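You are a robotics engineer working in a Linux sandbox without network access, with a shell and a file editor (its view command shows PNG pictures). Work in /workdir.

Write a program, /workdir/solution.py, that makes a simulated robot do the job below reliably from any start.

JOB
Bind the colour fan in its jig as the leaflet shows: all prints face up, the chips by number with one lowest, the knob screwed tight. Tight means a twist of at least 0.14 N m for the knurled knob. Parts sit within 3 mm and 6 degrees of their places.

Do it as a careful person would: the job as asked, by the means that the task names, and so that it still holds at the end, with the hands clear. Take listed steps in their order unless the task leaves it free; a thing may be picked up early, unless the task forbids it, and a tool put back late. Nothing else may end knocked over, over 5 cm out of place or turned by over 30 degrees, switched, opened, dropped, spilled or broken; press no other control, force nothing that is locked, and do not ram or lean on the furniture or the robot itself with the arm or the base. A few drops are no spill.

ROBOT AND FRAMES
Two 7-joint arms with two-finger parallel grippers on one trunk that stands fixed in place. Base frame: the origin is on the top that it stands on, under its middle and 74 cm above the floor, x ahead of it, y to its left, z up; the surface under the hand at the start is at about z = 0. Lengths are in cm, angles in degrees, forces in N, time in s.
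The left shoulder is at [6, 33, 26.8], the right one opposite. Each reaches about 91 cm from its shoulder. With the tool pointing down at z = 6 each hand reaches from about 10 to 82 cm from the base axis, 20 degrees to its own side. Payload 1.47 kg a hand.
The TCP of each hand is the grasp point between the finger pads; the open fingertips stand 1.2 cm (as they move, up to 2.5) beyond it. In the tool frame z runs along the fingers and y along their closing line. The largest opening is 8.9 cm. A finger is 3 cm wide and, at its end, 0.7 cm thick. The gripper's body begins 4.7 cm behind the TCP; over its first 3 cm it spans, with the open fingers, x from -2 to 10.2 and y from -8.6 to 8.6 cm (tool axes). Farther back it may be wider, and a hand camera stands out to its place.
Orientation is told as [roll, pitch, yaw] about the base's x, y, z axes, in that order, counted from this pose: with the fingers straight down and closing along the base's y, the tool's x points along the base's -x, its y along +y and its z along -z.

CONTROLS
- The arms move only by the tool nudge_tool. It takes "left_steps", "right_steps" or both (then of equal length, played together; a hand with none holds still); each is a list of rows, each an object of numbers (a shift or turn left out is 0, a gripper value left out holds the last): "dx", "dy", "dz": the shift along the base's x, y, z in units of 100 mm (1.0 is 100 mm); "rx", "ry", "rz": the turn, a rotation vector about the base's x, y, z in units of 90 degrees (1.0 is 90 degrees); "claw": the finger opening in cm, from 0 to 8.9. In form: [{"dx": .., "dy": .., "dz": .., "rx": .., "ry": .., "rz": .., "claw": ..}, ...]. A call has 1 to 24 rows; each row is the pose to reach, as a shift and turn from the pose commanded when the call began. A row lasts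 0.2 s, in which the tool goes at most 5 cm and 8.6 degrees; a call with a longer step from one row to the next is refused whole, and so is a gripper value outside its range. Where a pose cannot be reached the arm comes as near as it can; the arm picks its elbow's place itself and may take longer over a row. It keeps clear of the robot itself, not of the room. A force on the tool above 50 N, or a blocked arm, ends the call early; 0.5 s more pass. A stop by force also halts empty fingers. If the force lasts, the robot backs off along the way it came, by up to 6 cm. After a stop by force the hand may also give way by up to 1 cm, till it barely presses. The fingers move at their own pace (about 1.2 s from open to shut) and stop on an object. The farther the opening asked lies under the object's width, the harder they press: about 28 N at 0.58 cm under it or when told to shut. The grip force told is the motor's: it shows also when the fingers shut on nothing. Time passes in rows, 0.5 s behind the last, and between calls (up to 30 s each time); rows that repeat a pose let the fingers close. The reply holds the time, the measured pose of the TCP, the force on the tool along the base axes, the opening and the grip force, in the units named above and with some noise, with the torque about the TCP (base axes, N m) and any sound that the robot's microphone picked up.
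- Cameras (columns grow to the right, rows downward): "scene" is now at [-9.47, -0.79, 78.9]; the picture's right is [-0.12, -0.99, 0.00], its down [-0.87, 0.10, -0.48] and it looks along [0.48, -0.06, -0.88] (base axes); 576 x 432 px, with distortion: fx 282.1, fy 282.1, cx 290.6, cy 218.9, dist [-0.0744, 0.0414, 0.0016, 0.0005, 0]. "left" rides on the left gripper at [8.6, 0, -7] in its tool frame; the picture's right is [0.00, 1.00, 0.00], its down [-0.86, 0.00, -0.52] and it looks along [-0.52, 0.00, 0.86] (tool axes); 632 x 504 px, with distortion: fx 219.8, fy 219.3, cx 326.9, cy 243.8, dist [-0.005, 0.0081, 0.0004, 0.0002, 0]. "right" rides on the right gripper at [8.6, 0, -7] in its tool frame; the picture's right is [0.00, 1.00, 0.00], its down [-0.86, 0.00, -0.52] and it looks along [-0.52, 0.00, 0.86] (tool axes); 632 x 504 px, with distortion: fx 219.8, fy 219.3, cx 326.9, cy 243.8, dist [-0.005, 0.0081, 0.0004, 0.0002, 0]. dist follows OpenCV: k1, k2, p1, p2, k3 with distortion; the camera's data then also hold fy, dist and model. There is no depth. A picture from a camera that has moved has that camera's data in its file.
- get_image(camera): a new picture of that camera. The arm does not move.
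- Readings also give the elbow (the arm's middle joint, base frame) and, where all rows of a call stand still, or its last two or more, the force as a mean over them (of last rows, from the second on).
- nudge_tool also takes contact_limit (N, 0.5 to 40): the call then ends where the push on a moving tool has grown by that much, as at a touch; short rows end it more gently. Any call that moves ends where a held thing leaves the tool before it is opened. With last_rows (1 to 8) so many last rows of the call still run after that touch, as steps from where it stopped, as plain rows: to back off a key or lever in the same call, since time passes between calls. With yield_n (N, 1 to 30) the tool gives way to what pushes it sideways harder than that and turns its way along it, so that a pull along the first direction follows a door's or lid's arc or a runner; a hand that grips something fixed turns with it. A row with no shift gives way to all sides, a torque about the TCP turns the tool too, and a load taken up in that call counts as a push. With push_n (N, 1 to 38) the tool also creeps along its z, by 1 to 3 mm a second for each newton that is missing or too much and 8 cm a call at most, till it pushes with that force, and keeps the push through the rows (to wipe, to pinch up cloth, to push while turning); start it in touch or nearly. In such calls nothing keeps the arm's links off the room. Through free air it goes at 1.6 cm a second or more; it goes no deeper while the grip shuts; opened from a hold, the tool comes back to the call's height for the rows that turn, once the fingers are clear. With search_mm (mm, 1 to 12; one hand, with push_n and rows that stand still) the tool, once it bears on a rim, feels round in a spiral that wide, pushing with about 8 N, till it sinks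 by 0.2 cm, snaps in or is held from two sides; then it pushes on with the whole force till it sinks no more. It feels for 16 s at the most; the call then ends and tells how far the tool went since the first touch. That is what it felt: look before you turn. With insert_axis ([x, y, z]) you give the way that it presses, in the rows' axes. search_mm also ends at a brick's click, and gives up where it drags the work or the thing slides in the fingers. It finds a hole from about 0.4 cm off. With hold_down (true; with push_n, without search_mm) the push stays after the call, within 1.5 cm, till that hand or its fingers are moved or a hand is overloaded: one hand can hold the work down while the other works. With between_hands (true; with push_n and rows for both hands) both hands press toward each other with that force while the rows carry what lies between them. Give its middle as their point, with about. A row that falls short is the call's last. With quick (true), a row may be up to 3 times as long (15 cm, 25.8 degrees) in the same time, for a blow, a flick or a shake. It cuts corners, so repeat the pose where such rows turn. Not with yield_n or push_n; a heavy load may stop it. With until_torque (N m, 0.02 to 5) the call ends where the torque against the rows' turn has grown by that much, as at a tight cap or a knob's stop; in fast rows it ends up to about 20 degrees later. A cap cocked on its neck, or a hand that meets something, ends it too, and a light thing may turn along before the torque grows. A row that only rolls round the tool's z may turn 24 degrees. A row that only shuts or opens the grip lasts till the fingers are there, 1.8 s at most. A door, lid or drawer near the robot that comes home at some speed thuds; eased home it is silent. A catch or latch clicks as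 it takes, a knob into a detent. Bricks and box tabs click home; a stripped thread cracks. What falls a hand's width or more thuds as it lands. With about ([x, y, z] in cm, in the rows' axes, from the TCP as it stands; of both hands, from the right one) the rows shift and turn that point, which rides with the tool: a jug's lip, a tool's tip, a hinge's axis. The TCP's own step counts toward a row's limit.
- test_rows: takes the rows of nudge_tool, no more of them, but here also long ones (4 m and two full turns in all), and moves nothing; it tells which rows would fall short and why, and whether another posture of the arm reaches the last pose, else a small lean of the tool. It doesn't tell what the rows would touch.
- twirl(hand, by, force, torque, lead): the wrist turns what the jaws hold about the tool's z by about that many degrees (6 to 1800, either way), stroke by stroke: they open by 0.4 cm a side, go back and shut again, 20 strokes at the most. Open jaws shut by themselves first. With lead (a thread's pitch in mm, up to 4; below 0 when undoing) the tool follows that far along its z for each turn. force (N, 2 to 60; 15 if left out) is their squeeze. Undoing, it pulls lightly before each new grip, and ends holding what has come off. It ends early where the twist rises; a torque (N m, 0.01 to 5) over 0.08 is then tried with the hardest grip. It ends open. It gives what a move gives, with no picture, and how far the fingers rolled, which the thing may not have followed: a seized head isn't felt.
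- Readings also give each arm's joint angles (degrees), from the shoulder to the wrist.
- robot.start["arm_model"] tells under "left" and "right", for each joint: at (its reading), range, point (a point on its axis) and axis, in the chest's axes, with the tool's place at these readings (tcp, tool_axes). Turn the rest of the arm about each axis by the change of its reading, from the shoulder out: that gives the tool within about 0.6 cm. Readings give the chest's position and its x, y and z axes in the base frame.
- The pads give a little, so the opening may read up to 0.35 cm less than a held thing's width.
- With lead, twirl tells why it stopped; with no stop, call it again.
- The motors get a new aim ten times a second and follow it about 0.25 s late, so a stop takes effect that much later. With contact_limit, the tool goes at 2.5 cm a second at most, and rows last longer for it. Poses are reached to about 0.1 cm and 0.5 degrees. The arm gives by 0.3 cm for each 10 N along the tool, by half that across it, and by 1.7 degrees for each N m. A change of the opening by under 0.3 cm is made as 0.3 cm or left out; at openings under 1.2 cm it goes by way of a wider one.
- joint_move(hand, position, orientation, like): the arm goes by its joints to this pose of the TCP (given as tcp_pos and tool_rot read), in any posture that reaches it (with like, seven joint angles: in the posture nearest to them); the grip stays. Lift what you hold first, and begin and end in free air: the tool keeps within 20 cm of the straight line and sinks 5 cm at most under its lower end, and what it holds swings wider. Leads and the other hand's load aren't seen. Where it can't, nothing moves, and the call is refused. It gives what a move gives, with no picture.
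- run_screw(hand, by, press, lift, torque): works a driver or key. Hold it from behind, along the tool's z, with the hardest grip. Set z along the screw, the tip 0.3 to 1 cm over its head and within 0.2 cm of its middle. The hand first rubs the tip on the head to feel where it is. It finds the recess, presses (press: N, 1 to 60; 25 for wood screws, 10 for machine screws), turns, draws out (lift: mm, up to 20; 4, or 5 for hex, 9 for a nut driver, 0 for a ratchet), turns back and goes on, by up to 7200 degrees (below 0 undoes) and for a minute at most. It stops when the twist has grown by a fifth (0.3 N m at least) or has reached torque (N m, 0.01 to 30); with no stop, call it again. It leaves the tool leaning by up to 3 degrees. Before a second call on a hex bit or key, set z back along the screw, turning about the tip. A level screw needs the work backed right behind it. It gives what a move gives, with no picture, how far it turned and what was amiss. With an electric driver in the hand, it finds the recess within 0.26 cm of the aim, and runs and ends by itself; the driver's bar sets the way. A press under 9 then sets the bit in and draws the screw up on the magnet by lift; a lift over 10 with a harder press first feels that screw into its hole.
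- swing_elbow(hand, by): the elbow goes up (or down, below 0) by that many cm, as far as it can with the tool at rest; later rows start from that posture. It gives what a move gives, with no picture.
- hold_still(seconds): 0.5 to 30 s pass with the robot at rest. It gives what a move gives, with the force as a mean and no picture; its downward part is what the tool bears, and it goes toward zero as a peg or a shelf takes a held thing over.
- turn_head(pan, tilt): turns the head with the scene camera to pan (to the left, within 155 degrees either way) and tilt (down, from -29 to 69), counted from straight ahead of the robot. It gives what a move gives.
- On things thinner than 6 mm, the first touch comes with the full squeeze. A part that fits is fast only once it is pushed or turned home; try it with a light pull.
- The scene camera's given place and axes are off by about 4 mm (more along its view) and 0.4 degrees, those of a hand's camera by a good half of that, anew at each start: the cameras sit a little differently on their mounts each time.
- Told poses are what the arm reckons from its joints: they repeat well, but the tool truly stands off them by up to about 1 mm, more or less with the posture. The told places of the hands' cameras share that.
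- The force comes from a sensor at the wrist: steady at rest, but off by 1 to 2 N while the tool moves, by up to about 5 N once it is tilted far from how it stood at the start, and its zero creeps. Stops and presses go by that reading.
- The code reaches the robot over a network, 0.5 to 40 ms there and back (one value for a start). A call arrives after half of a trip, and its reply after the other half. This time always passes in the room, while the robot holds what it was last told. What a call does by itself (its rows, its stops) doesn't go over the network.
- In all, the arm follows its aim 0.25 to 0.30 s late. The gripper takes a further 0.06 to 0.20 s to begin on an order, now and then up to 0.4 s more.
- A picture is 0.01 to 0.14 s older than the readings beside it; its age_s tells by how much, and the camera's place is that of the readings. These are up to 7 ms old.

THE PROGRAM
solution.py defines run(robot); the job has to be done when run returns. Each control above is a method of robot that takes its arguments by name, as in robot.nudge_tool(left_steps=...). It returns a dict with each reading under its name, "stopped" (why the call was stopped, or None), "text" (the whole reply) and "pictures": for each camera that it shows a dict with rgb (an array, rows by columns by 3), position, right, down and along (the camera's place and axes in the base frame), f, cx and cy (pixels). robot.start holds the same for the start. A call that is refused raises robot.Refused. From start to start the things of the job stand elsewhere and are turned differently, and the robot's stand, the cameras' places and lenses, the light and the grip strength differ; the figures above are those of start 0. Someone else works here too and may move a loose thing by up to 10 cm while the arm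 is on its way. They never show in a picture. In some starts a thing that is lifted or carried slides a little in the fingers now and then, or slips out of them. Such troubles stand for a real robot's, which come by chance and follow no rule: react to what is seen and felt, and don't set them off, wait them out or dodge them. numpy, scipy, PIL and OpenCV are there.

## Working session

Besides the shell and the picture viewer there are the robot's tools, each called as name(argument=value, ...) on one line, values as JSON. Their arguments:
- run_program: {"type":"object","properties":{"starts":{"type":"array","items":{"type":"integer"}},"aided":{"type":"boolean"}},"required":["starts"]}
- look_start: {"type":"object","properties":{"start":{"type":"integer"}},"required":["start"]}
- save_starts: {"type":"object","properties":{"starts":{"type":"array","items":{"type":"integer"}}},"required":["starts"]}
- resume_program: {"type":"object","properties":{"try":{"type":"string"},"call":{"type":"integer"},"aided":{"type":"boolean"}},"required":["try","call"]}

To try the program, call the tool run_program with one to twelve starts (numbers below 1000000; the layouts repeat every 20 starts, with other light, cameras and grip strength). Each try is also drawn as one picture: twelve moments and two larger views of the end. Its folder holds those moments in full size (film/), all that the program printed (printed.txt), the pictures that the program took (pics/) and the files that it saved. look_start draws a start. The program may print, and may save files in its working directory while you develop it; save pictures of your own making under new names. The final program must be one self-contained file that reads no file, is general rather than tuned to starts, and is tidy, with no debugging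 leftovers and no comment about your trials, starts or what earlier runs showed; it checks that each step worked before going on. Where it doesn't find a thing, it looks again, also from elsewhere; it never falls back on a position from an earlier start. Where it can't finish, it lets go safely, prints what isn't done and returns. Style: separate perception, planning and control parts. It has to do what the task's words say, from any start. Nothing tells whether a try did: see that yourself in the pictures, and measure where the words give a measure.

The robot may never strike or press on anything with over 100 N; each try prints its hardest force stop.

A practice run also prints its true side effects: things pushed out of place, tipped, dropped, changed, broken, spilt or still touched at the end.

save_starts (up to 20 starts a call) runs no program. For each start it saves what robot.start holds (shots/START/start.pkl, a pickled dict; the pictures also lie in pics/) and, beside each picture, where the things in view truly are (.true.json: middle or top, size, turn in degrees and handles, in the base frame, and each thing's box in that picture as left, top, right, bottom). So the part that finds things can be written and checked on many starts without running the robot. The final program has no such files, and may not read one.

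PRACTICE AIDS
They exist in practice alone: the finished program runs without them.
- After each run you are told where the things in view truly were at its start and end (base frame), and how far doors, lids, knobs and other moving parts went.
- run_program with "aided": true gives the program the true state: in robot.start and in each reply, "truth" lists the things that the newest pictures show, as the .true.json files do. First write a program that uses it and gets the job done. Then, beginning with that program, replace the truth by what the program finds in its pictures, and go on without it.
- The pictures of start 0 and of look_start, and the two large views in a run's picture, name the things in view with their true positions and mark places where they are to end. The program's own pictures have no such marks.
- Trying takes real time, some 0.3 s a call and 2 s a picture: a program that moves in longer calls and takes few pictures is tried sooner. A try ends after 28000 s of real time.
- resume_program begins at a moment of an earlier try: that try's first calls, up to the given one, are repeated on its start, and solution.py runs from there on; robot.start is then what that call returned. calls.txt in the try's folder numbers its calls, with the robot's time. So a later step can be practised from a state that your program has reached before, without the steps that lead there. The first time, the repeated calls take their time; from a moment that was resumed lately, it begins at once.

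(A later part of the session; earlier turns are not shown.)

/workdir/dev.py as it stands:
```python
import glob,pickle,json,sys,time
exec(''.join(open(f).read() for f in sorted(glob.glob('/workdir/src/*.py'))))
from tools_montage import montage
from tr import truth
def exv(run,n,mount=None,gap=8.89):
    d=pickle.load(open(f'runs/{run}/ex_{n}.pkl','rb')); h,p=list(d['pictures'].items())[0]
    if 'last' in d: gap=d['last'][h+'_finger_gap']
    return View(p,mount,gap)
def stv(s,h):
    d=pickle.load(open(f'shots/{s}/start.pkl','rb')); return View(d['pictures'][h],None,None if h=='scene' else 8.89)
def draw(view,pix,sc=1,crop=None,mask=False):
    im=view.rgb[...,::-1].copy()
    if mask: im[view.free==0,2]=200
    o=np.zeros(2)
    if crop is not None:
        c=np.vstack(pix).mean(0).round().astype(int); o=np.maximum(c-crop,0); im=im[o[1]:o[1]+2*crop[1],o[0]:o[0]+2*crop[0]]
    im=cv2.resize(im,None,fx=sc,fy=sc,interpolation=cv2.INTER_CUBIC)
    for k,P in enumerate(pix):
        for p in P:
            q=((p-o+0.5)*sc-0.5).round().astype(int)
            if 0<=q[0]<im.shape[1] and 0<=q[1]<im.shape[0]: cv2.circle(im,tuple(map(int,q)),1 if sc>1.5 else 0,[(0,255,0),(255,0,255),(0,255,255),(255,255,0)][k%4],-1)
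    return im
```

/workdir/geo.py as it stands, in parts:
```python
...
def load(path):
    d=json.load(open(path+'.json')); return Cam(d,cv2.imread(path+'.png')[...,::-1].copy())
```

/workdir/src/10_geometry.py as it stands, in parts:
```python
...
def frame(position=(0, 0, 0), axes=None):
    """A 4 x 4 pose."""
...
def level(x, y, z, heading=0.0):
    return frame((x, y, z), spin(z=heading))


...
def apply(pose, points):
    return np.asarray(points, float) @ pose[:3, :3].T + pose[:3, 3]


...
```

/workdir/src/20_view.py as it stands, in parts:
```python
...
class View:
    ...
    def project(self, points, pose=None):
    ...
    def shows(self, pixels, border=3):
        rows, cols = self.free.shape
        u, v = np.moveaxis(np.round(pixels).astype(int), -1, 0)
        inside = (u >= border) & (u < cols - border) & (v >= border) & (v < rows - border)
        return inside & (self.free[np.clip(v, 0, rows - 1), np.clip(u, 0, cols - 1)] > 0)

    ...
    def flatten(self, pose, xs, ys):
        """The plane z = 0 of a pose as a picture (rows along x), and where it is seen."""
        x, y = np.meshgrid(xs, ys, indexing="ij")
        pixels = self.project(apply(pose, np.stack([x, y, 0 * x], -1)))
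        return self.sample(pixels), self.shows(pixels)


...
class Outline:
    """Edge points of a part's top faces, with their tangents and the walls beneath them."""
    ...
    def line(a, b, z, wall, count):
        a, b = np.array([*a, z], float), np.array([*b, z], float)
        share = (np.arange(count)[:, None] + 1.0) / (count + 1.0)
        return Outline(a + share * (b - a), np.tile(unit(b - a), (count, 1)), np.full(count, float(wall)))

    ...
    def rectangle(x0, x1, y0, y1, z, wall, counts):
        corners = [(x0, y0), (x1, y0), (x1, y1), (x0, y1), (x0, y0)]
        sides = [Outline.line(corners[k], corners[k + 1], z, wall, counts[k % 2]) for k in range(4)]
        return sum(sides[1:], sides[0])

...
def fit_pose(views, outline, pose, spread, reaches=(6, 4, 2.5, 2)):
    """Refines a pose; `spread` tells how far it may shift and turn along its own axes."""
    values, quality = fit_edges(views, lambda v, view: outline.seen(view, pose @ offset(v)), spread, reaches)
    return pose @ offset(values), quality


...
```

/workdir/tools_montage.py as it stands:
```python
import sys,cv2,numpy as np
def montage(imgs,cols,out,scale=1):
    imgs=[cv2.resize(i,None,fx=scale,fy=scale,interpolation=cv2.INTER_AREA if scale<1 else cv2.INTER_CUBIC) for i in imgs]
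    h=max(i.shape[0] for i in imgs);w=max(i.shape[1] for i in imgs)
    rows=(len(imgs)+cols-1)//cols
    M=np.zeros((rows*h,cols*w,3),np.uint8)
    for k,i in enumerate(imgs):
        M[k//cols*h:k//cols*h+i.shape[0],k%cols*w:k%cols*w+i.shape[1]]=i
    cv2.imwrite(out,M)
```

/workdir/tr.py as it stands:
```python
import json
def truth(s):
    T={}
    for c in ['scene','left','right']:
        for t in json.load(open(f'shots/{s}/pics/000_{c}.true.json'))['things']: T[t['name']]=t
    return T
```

View /workdir/v/a.png

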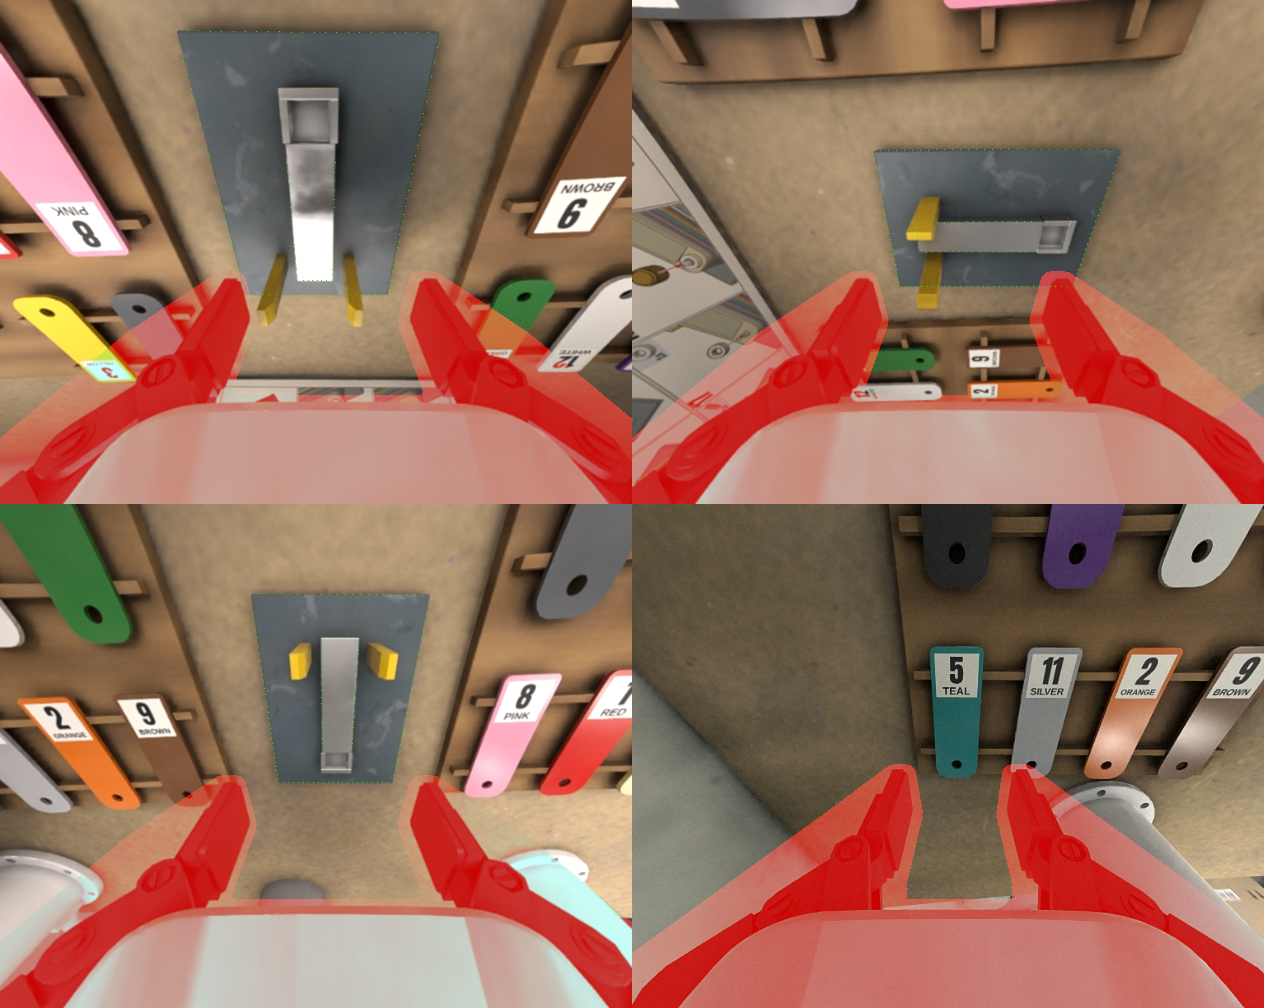

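```bash
cd /workdir; cat >> dev.py <<'E'
def grid(view,pose,x0,x1,y0,y1,ppc,step=0.5,gamma=1):
    xs=np.arange(x1,x0,-1/ppc);ys=np.arange(y1,y0,-1/ppc)
    im=view.flatten(pose,xs,ys)[0][...,::-1]; im=(255*(im/255)**gamma).astype(np.uint8).copy()
    for x in np.arange(np.ceil(x0/step)*step,x1,step):
        r=int(round((x1-x)*ppc)); cv2.line(im,(0,r),(10,r),(0,255,0),1); cv2.putText(im,f'{x:g}',(12,r+4),0,0.35,(0,255,0),1)
    for y in np.arange(np.ceil(y0/step)*step,y1,step):
        r=int(round((y1-y)*ppc)); cv2.line(im,(r,0),(r,10),(0,255,0),1); cv2.putText(im,f'{y:g}',(r-10,22),0,0.35,(0,255,0),1)
    return im
E
cat > t2.py <<'E'
from dev import *
M,J=pickle.load(open('m0.pkl','rb'))
a=exv('004_start0','j0',M); b=exv('006_start0','right_jig1',M); c=exv('004_start0','j5',M); e=exv('004_start0','j4',M)
Z=lambda z:J@level(0,0,z)
ims=[grid(a,Z(2),-6,-2,-2,2,100),grid(c,Z(2),-6,-2,-2,2,100),grid(b,Z(2),-6,-2,-2,2,100),grid(a,Z(1.6),-6,-2,-2,2,100)]
for z in (5.8,6.0):
  ims+=[grid(b,Z(z),2,6.,-3.3,3.3,60),grid(a,Z(z),2,6.,-3.3,3.3,60)]
ims+=[grid(exv('004_start0','p1',M),level(40.2,-32.1,2.3),-2,2,-2,2,100),grid(exv('004_start0','p1',M),level(40.9,-38.5,1.5),-2,2,-2,2,100),grid(exv('004_start0','p1',M),level(40.9,-38.5,6.7),-2,2,-2,2,100),
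 grid(exv('004_start0','p0',M),frame((40.9,-38.5,0),np.array([[0,0,1],[0.29,0.957,0],[-0.957,0.29,0]]).T),0.5,7.2,-2,2,60)]
montage(ims,4,'v/a.png')
montage([grid(exv('006_start0',n,M),level(x,y,z,2),-6,6,-2.3,2.3,70) for n,x,y,z in [('right_blue',29.2,-39.0,2.24),('right_grey',42.6,-18.6,2.24),('right_title',29,-32.4,2.3),('right_grey',42.9,-25.2,2.24)]],4,'v/b.png')
E
python3 t2.py
```

```text
(no output)
```

View /workdir/v/a.png

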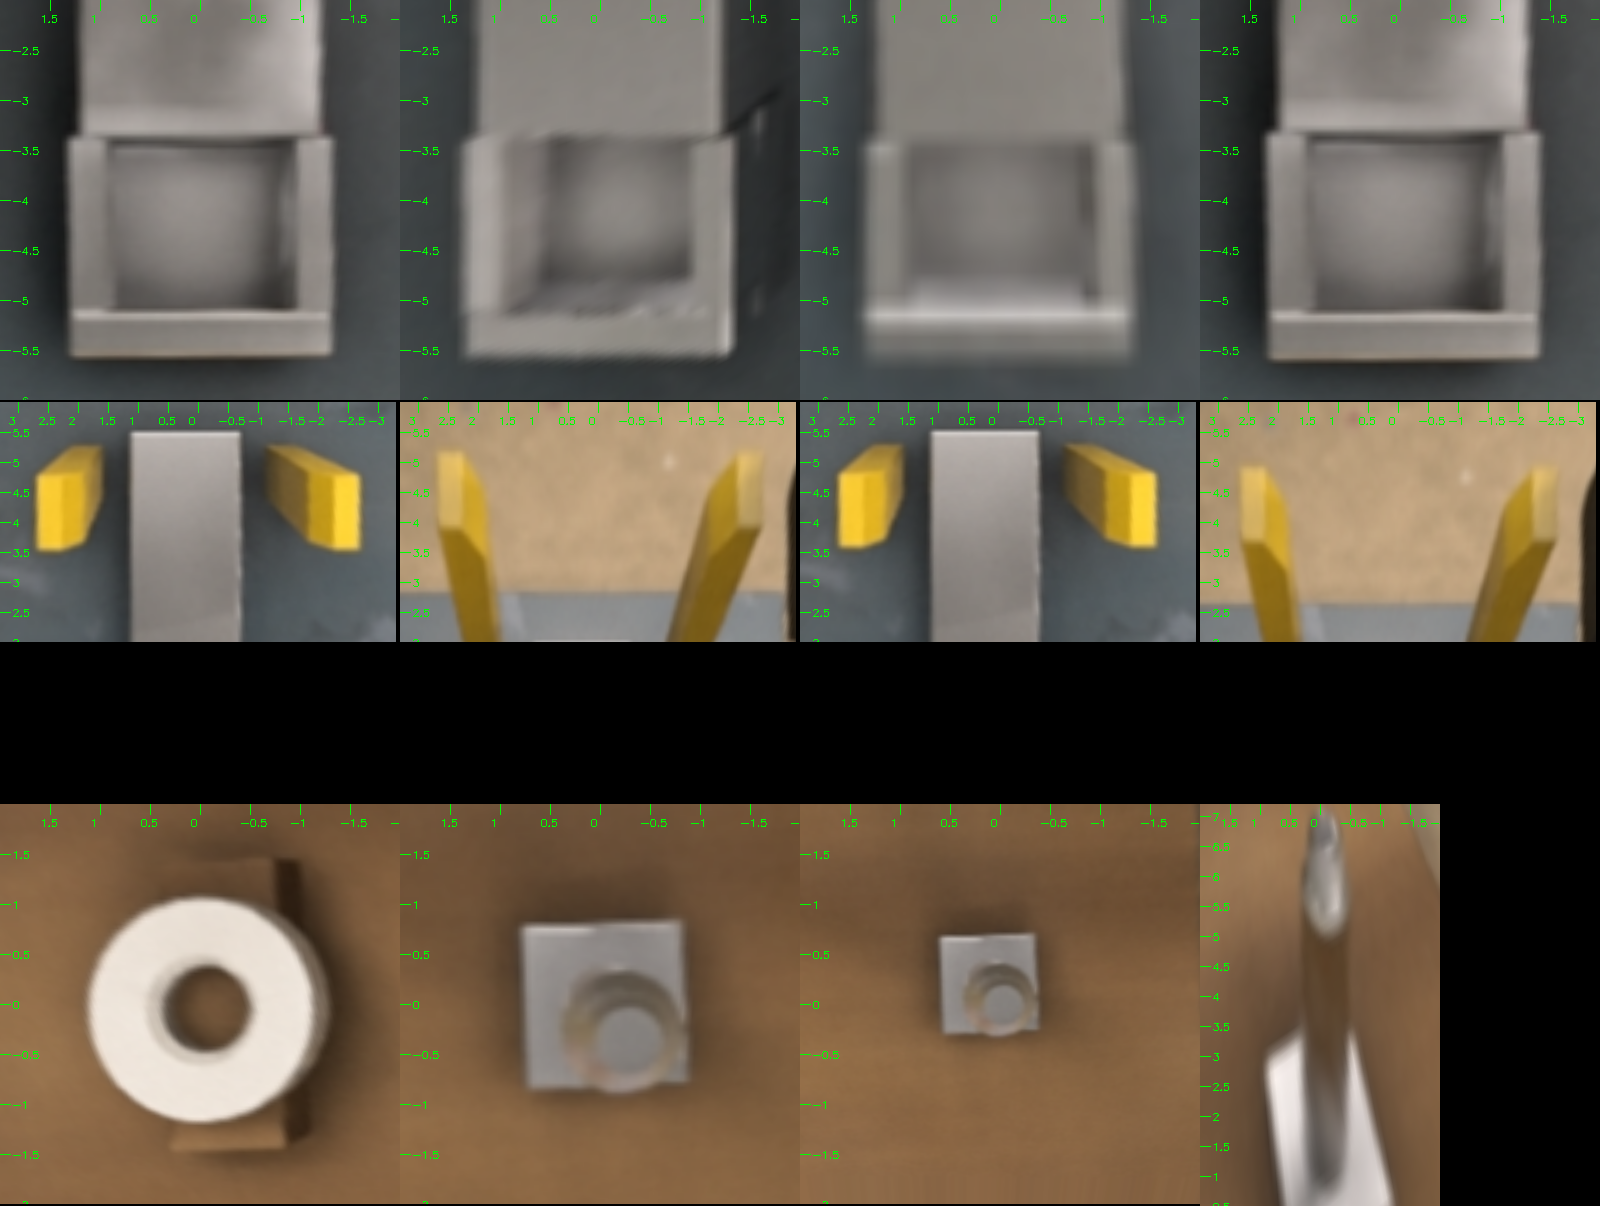

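View /workdir/v/b.png

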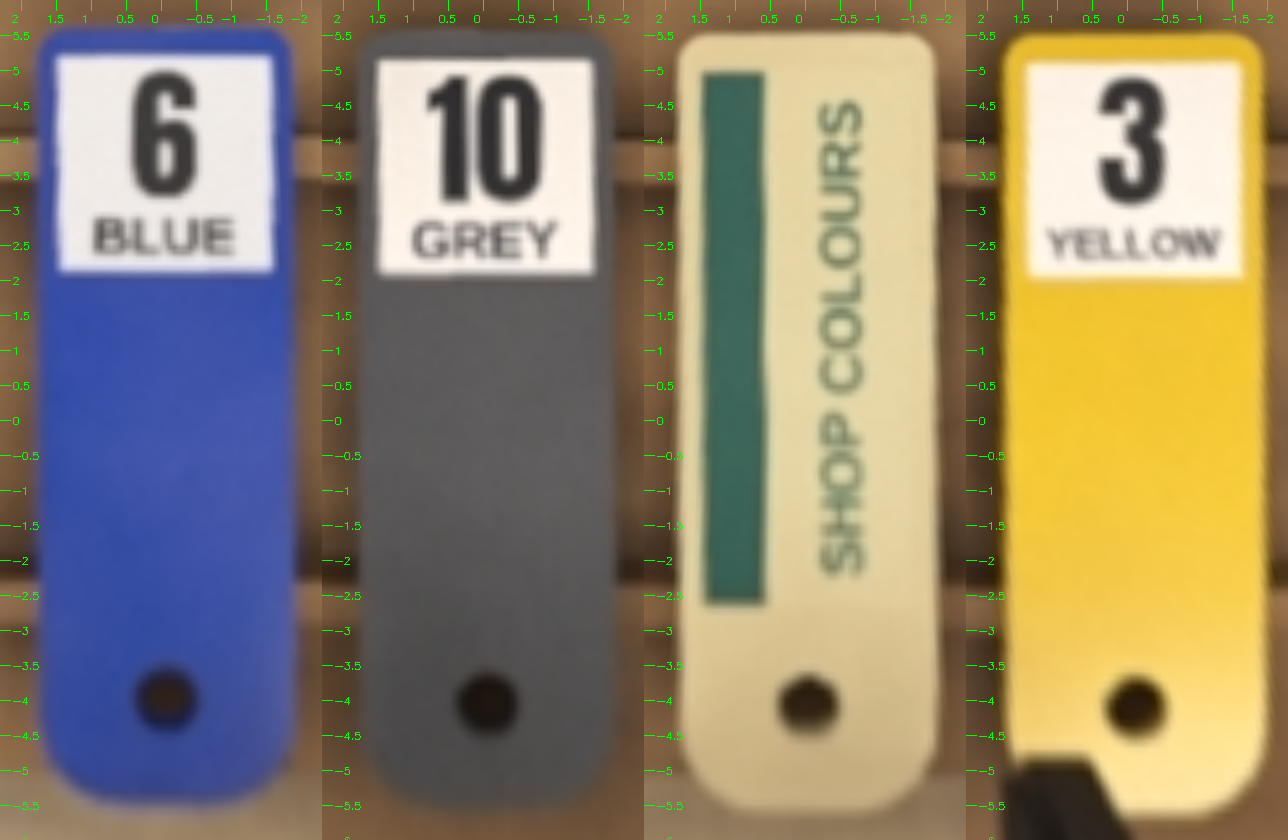

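```bash
cd /workdir
cat > t3.py <<'E'
from dev import *
def chip_outline():
    o=(Outline.line((-4.1,-1.8),(5.1,-1.8),0,.24,22)+Outline.line((5.1,1.8),(-4.1,1.8),0,.24,22)+Outline.line((5.5,-1.4),(5.5,1.4),0,.24,8)
     +Outline.arc(-4.1,0.4,0,1.4,.24,6,90,180)+Outline.arc(-4.1,-0.4,0,1.4,.24,6,180,270)+Outline.arc(-4,0,0,.45,0,12,360,0))
    return o
LAB=Outline.rectangle(2.05,5.15,-1.55,1.55,0,0,(8,8))
names='red orange yellow green teal blue purple pink brown grey silver white'.split()
acc={n:[] for n in names}; dims=[]
M0=pickle.load(open('m0.pkl','rb'))[0]
for f in glob.glob('runs/00[3-6]*/ex_*.pkl'):
    run=f.split('/')[1]; s=int(run.split('start')[1]); n=f.split('ex_')[1][:-4]
    if n=='s0': continue
    v=exv(run,n); T=truth(s)
    for nm in names:
        t=T[nm+' chip']; P=level(*t['centre'][:2],2.24,t['yaw']+90)
        c=apply(P,[3.6,0,0]); d=np.linalg.norm(c-v.eye)
        if d>24 or (v.eye[2]-2.2)/d<0.75 or not v.shows(v.project(apply(P,LAB.points))).all(): continue
        P,q=fit_pose([v],chip_outline()+LAB,P,[.4,.4,.3,0,0,1],(8,5,3,2))
        if q<0.75: continue
        im,_=v.flatten(P,np.arange(5.0,2.97,-0.03),np.arange(1.35,-1.36,-0.03)); g=im.mean(-1); g=(g-g.min())/(np.percentile(g,90)-g.min())
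        acc[nm].append((d,g))
ims=[];B=[]
for nm in names:
    L=sorted(acc[nm],key=lambda a:a[0])[:6]; g=np.mean([a[1] for a in L],0); print(nm,len(acc[nm]),end='; ')
    ims.append(np.repeat((np.clip(g,0,1)*255).astype(np.uint8)[...,None],3,-1))
    sub=g[3:63,15:75].reshape(12,5,12,5).mean((1,3)); B.append(sub)
print()
for blk in (B[:6],B[6:]):
    for r in range(12): print(' '.join(''.join('#' if x<0.36 else '+' if x<0.7 else '.' for x in b[r]) for b in blk))
    print()
montage(ims,12,'v/a.png',1.5)
E
python3 t3.py
```

```text
red 8; orange 10; yellow 10; green 2; teal 18; blue 13; purple 3; pink 1; brown 5; grey 5; silver 16; white 3; 
......#+.... ....+##+.... ....+##+.... .....###+... ...+####+... ....++++....
....+###.... ...+#####... ...+####+... ....+####... ...######... ...+####+...
....####.... ...###+##... ...##+###... ....+####... ...##+++.... ...+#++##...
....++##.... ...##+.##... ...++.+##... ....#####... ...##++..... ...##++##...
.....+##.... ...##++##... .....+##+... ....##+##... ...#####+... ...##+......
.....+##.... ......###... .....+##+... ...+#++##... ...##+###... ...#####+...
.....+##.... .....+##+... .....+##+... ...+#.+##... ...++.+##... ...######...
.....+##.... .....##+.... ...+..+##... ...##.+##... ...++.+##... ...##++##...
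.....+##.... ....###..... ...##.+##... ...##+###... ...##.+##... ...##++##...
.....+##.... ...+##+..... ...##++##... ...######+.. ...##++##... ...##++##...
.....+##.... ...######... ...#####+... ...+++###... ...#####+... ...######...
.....+##.... ...######... ....###+.... ......+##... ....####.... ...+####+...

...+####+... ....++++.... ....+##+.... ..++..++++.. ...+#+..+#.. ............
...######... ...+####+... ...+#####... ++##++####+. ..+##++###.. ..++..++++..
...+++###... ...###+##... ...###+##... +###++##+##. .+###+####.. .++#+.+#+++.
......##+... ...##++##... ...##+.##... ++##+###.##+ ..+##+++##.. .+##++#####+
.....+##+... ...+#####... ...##+.##... .+##+###.##+ ...##+.+##.. .###++##+##+
.....###.... ...+####+... ...######... .+##+###.##+ ...##+.+##.. .+##++#+.##+
.....##+.... ...+#####... ...+#####... .+##+###.##+ ...##+..##.. ..##+++++##.
....+##..... ...##++##... ....+++##... .+##+###.##+ ...##+.+##.. ..##+...+#+.
....###..... ...##+.##... ...++..##... .+##+###.##. ...##+.+##.. ..##+..+##+.
....##+..... ...##++##... ...##++##... .+##+###+##. ...##+.+##.. ..##+.+##+..
....##+..... ...+####+... ...######... .+##++#####. ...##+..##.. ..##+.###+..
...+##...... ....+###.... ....####.... .+##+.###++. ...##+..##.. ..##++###++.
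```

save_starts(starts=[20,21,22,23,24,25,26,27,28,29,30,31,32,33,34,35,36,37,38,39])

```text
shots/20: start.pkl, pics/000_scene.true.json, pics/000_right.true.json, pics/000_left.true.json
shots/21: start.pkl, pics/000_scene.true.json, pics/000_right.true.json, pics/000_left.true.json
shots/22: start.pkl, pics/000_scene.true.json, pics/000_right.true.json, pics/000_left.true.json
shots/23: start.pkl, pics/000_scene.true.json, pics/000_right.true.json, pics/000_left.true.json
shots/24: start.pkl, pics/000_scene.true.json, pics/000_right.true.json, pics/000_left.true.json
shots/25: start.pkl, pics/000_scene.true.json, pics/000_right.true.json, pics/000_left.true.json
shots/26: start.pkl, pics/000_scene.true.json, pics/000_right.true.json, pics/000_left.true.json
shots/27: start.pkl, pics/000_scene.true.json, pics/000_right.true.json, pics/000_left.true.json
shots/28: start.pkl, pics/000_scene.true.json, pics/000_right.true.json, pics/000_left.true.json
shots/29: start.pkl, pics/000_scene.true.json, pics/000_right.true.json, pics/000_left.true.json
shots/30: start.pkl, pics/000_scene.true.json, pics/000_right.true.json, pics/000_left.true.json
shots/31: start.pkl, pics/000_scene.true.json, pics/000_right.true.json, pics/000_left.true.json
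shots/32: start.pkl, pics/000_scene.true.json, pics/000_right.true.json, pics/000_left.true.json
shots/33: start.pkl, pics/000_scene.true.json, pics/000_right.true.json, pics/000_left.true.json
shots/34: start.pkl, pics/000_scene.true.json, pics/000_right.true.json, pics/000_left.true.json
shots/35: start.pkl, pics/000_scene.true.json, pics/000_right.true.json, pics/000_left.true.json
shots/36: start.pkl, pics/000_scene.true.json, pics/000_right.true.json, pics/000_left.true.json
shots/37: start.pkl, pics/000_scene.true.json, pics/000_right.true.json, pics/000_left.true.json
shots/38: start.pkl, pics/000_scene.true.json, pics/000_right.true.json, pics/000_left.true.json
shots/39: start.pkl, pics/000_scene.true.json, pics/000_right.true.json, pics/000_left.true.json
```

```bash
cd /workdir && ls && wc -l src/* && cat src/00_head.py src/10_geometry.py
```

```text
dev.py
explib.py
geo.py
kin.py
lg.py
m0.pkl
pics
runs
shots
solution.py
src
start0
t1.py
t2.py
t3.py
tools_montage.py
tr.py
v
v.py
vk.py
zoom.py
   13 src/00_head.py
   92 src/10_geometry.py
  223 src/20_view.py
  328 total
"""Binds the colour fan: post, back cover, chips 1 to 12, title cover, washer, knob."""

import cv2
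import numpy as np
from scipy import fft
from scipy.spatial.transform import Rotation

FINGER_ARC = ((0.0, 2.0, 3.6, 5.5, 7.0, 8.9), (2.5, 2.45, 2.3, 2.05, 1.75, 1.2))
EDGE_STRENGTH = 4.0
_c, _s = np.cos(np.radians(31.13)), np.sin(np.radians(31.13))
CAMERA_ON_TOOL = np.array([[0, -_c, -_s, 8.57], [1, 0, 0, 0], [0, -_s, _c, -7.06], [0, 0, 0, 1]])


# =============================================================================
# Geometry
# =============================================================================

UP = np.array([0.0, 0.0, 1.0])
TOOL_DOWN = np.diag([-1.0, 1.0, -1.0])


def unit(v):
    v = np.asarray(v, float)
    return v / np.maximum(np.linalg.norm(v, axis=-1, keepdims=True), 1e-9)


def frame(position=(0, 0, 0), axes=None):
    """A 4 x 4 pose."""
    pose = np.eye(4)
    pose[:3, 3] = position
    if axes is not None:
        pose[:3, :3] = axes
    return pose


def spin(x=0.0, y=0.0, z=0.0):
    """The rotation matrix of a rotation vector in degrees."""
    return cv2.Rodrigues(np.radians([float(x), float(y), float(z)]))[0]


def level(x, y, z, heading=0.0):
    return frame((x, y, z), spin(z=heading))


def offset(values):
    """The pose of a shift (three values) and a rotation vector (three values)."""
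    return frame(values[:3], spin(*values[3:6]))


def shifted(pose, by):
    return frame(pose[:3, 3] + by, pose[:3, :3])


def raised(pose, height):
    return frame((pose[0, 3], pose[1, 3], height), pose[:3, :3])


def apply(pose, points):
    return np.asarray(points, float) @ pose[:3, :3].T + pose[:3, 3]


def inverse(pose):
    return frame(-pose[:3, 3] @ pose[:3, :3], pose[:3, :3].T)


def turn_between(a, b):
    """The rotation vector (degrees, base axes) that turns pose a into pose b."""
    return Rotation.from_matrix(b[:3, :3] @ a[:3, :3].T).as_rotvec(degrees=True)


def distance(a, b):
    return float(np.linalg.norm(a[:3, 3] - b[:3, 3]))


def between(a, b, share):
    return frame(a[:3, 3] + share * (b[:3, 3] - a[:3, 3]),
                 spin(*(share * turn_between(a, b))) @ a[:3, :3])


def heading(pose):
    return float(np.degrees(np.arctan2(pose[1, 0], pose[0, 0])))


def tilt(pose):
    return float(np.degrees(np.arccos(np.clip(pose[2, 2], -1, 1))))


def wrapped(angle, period=360.0):
    return (angle + period / 2) % period - period / 2


def tool_axes(yaw, lean=0.0):
    """Fingers down. The camera stands toward `yaw`; with `lean` the wrist leans toward it."""
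    return spin(z=yaw + 180) @ spin(y=-lean) @ TOOL_DOWN


def box(xs, ys, zs):
    return np.array([(x, y, z) for x in xs for y in ys for z in zs], float)


def fingertip_depth(opening):
    """How far the fingertips stand beyond the TCP; they move on arcs."""
    return float(np.interp(opening, *FINGER_ARC))
```

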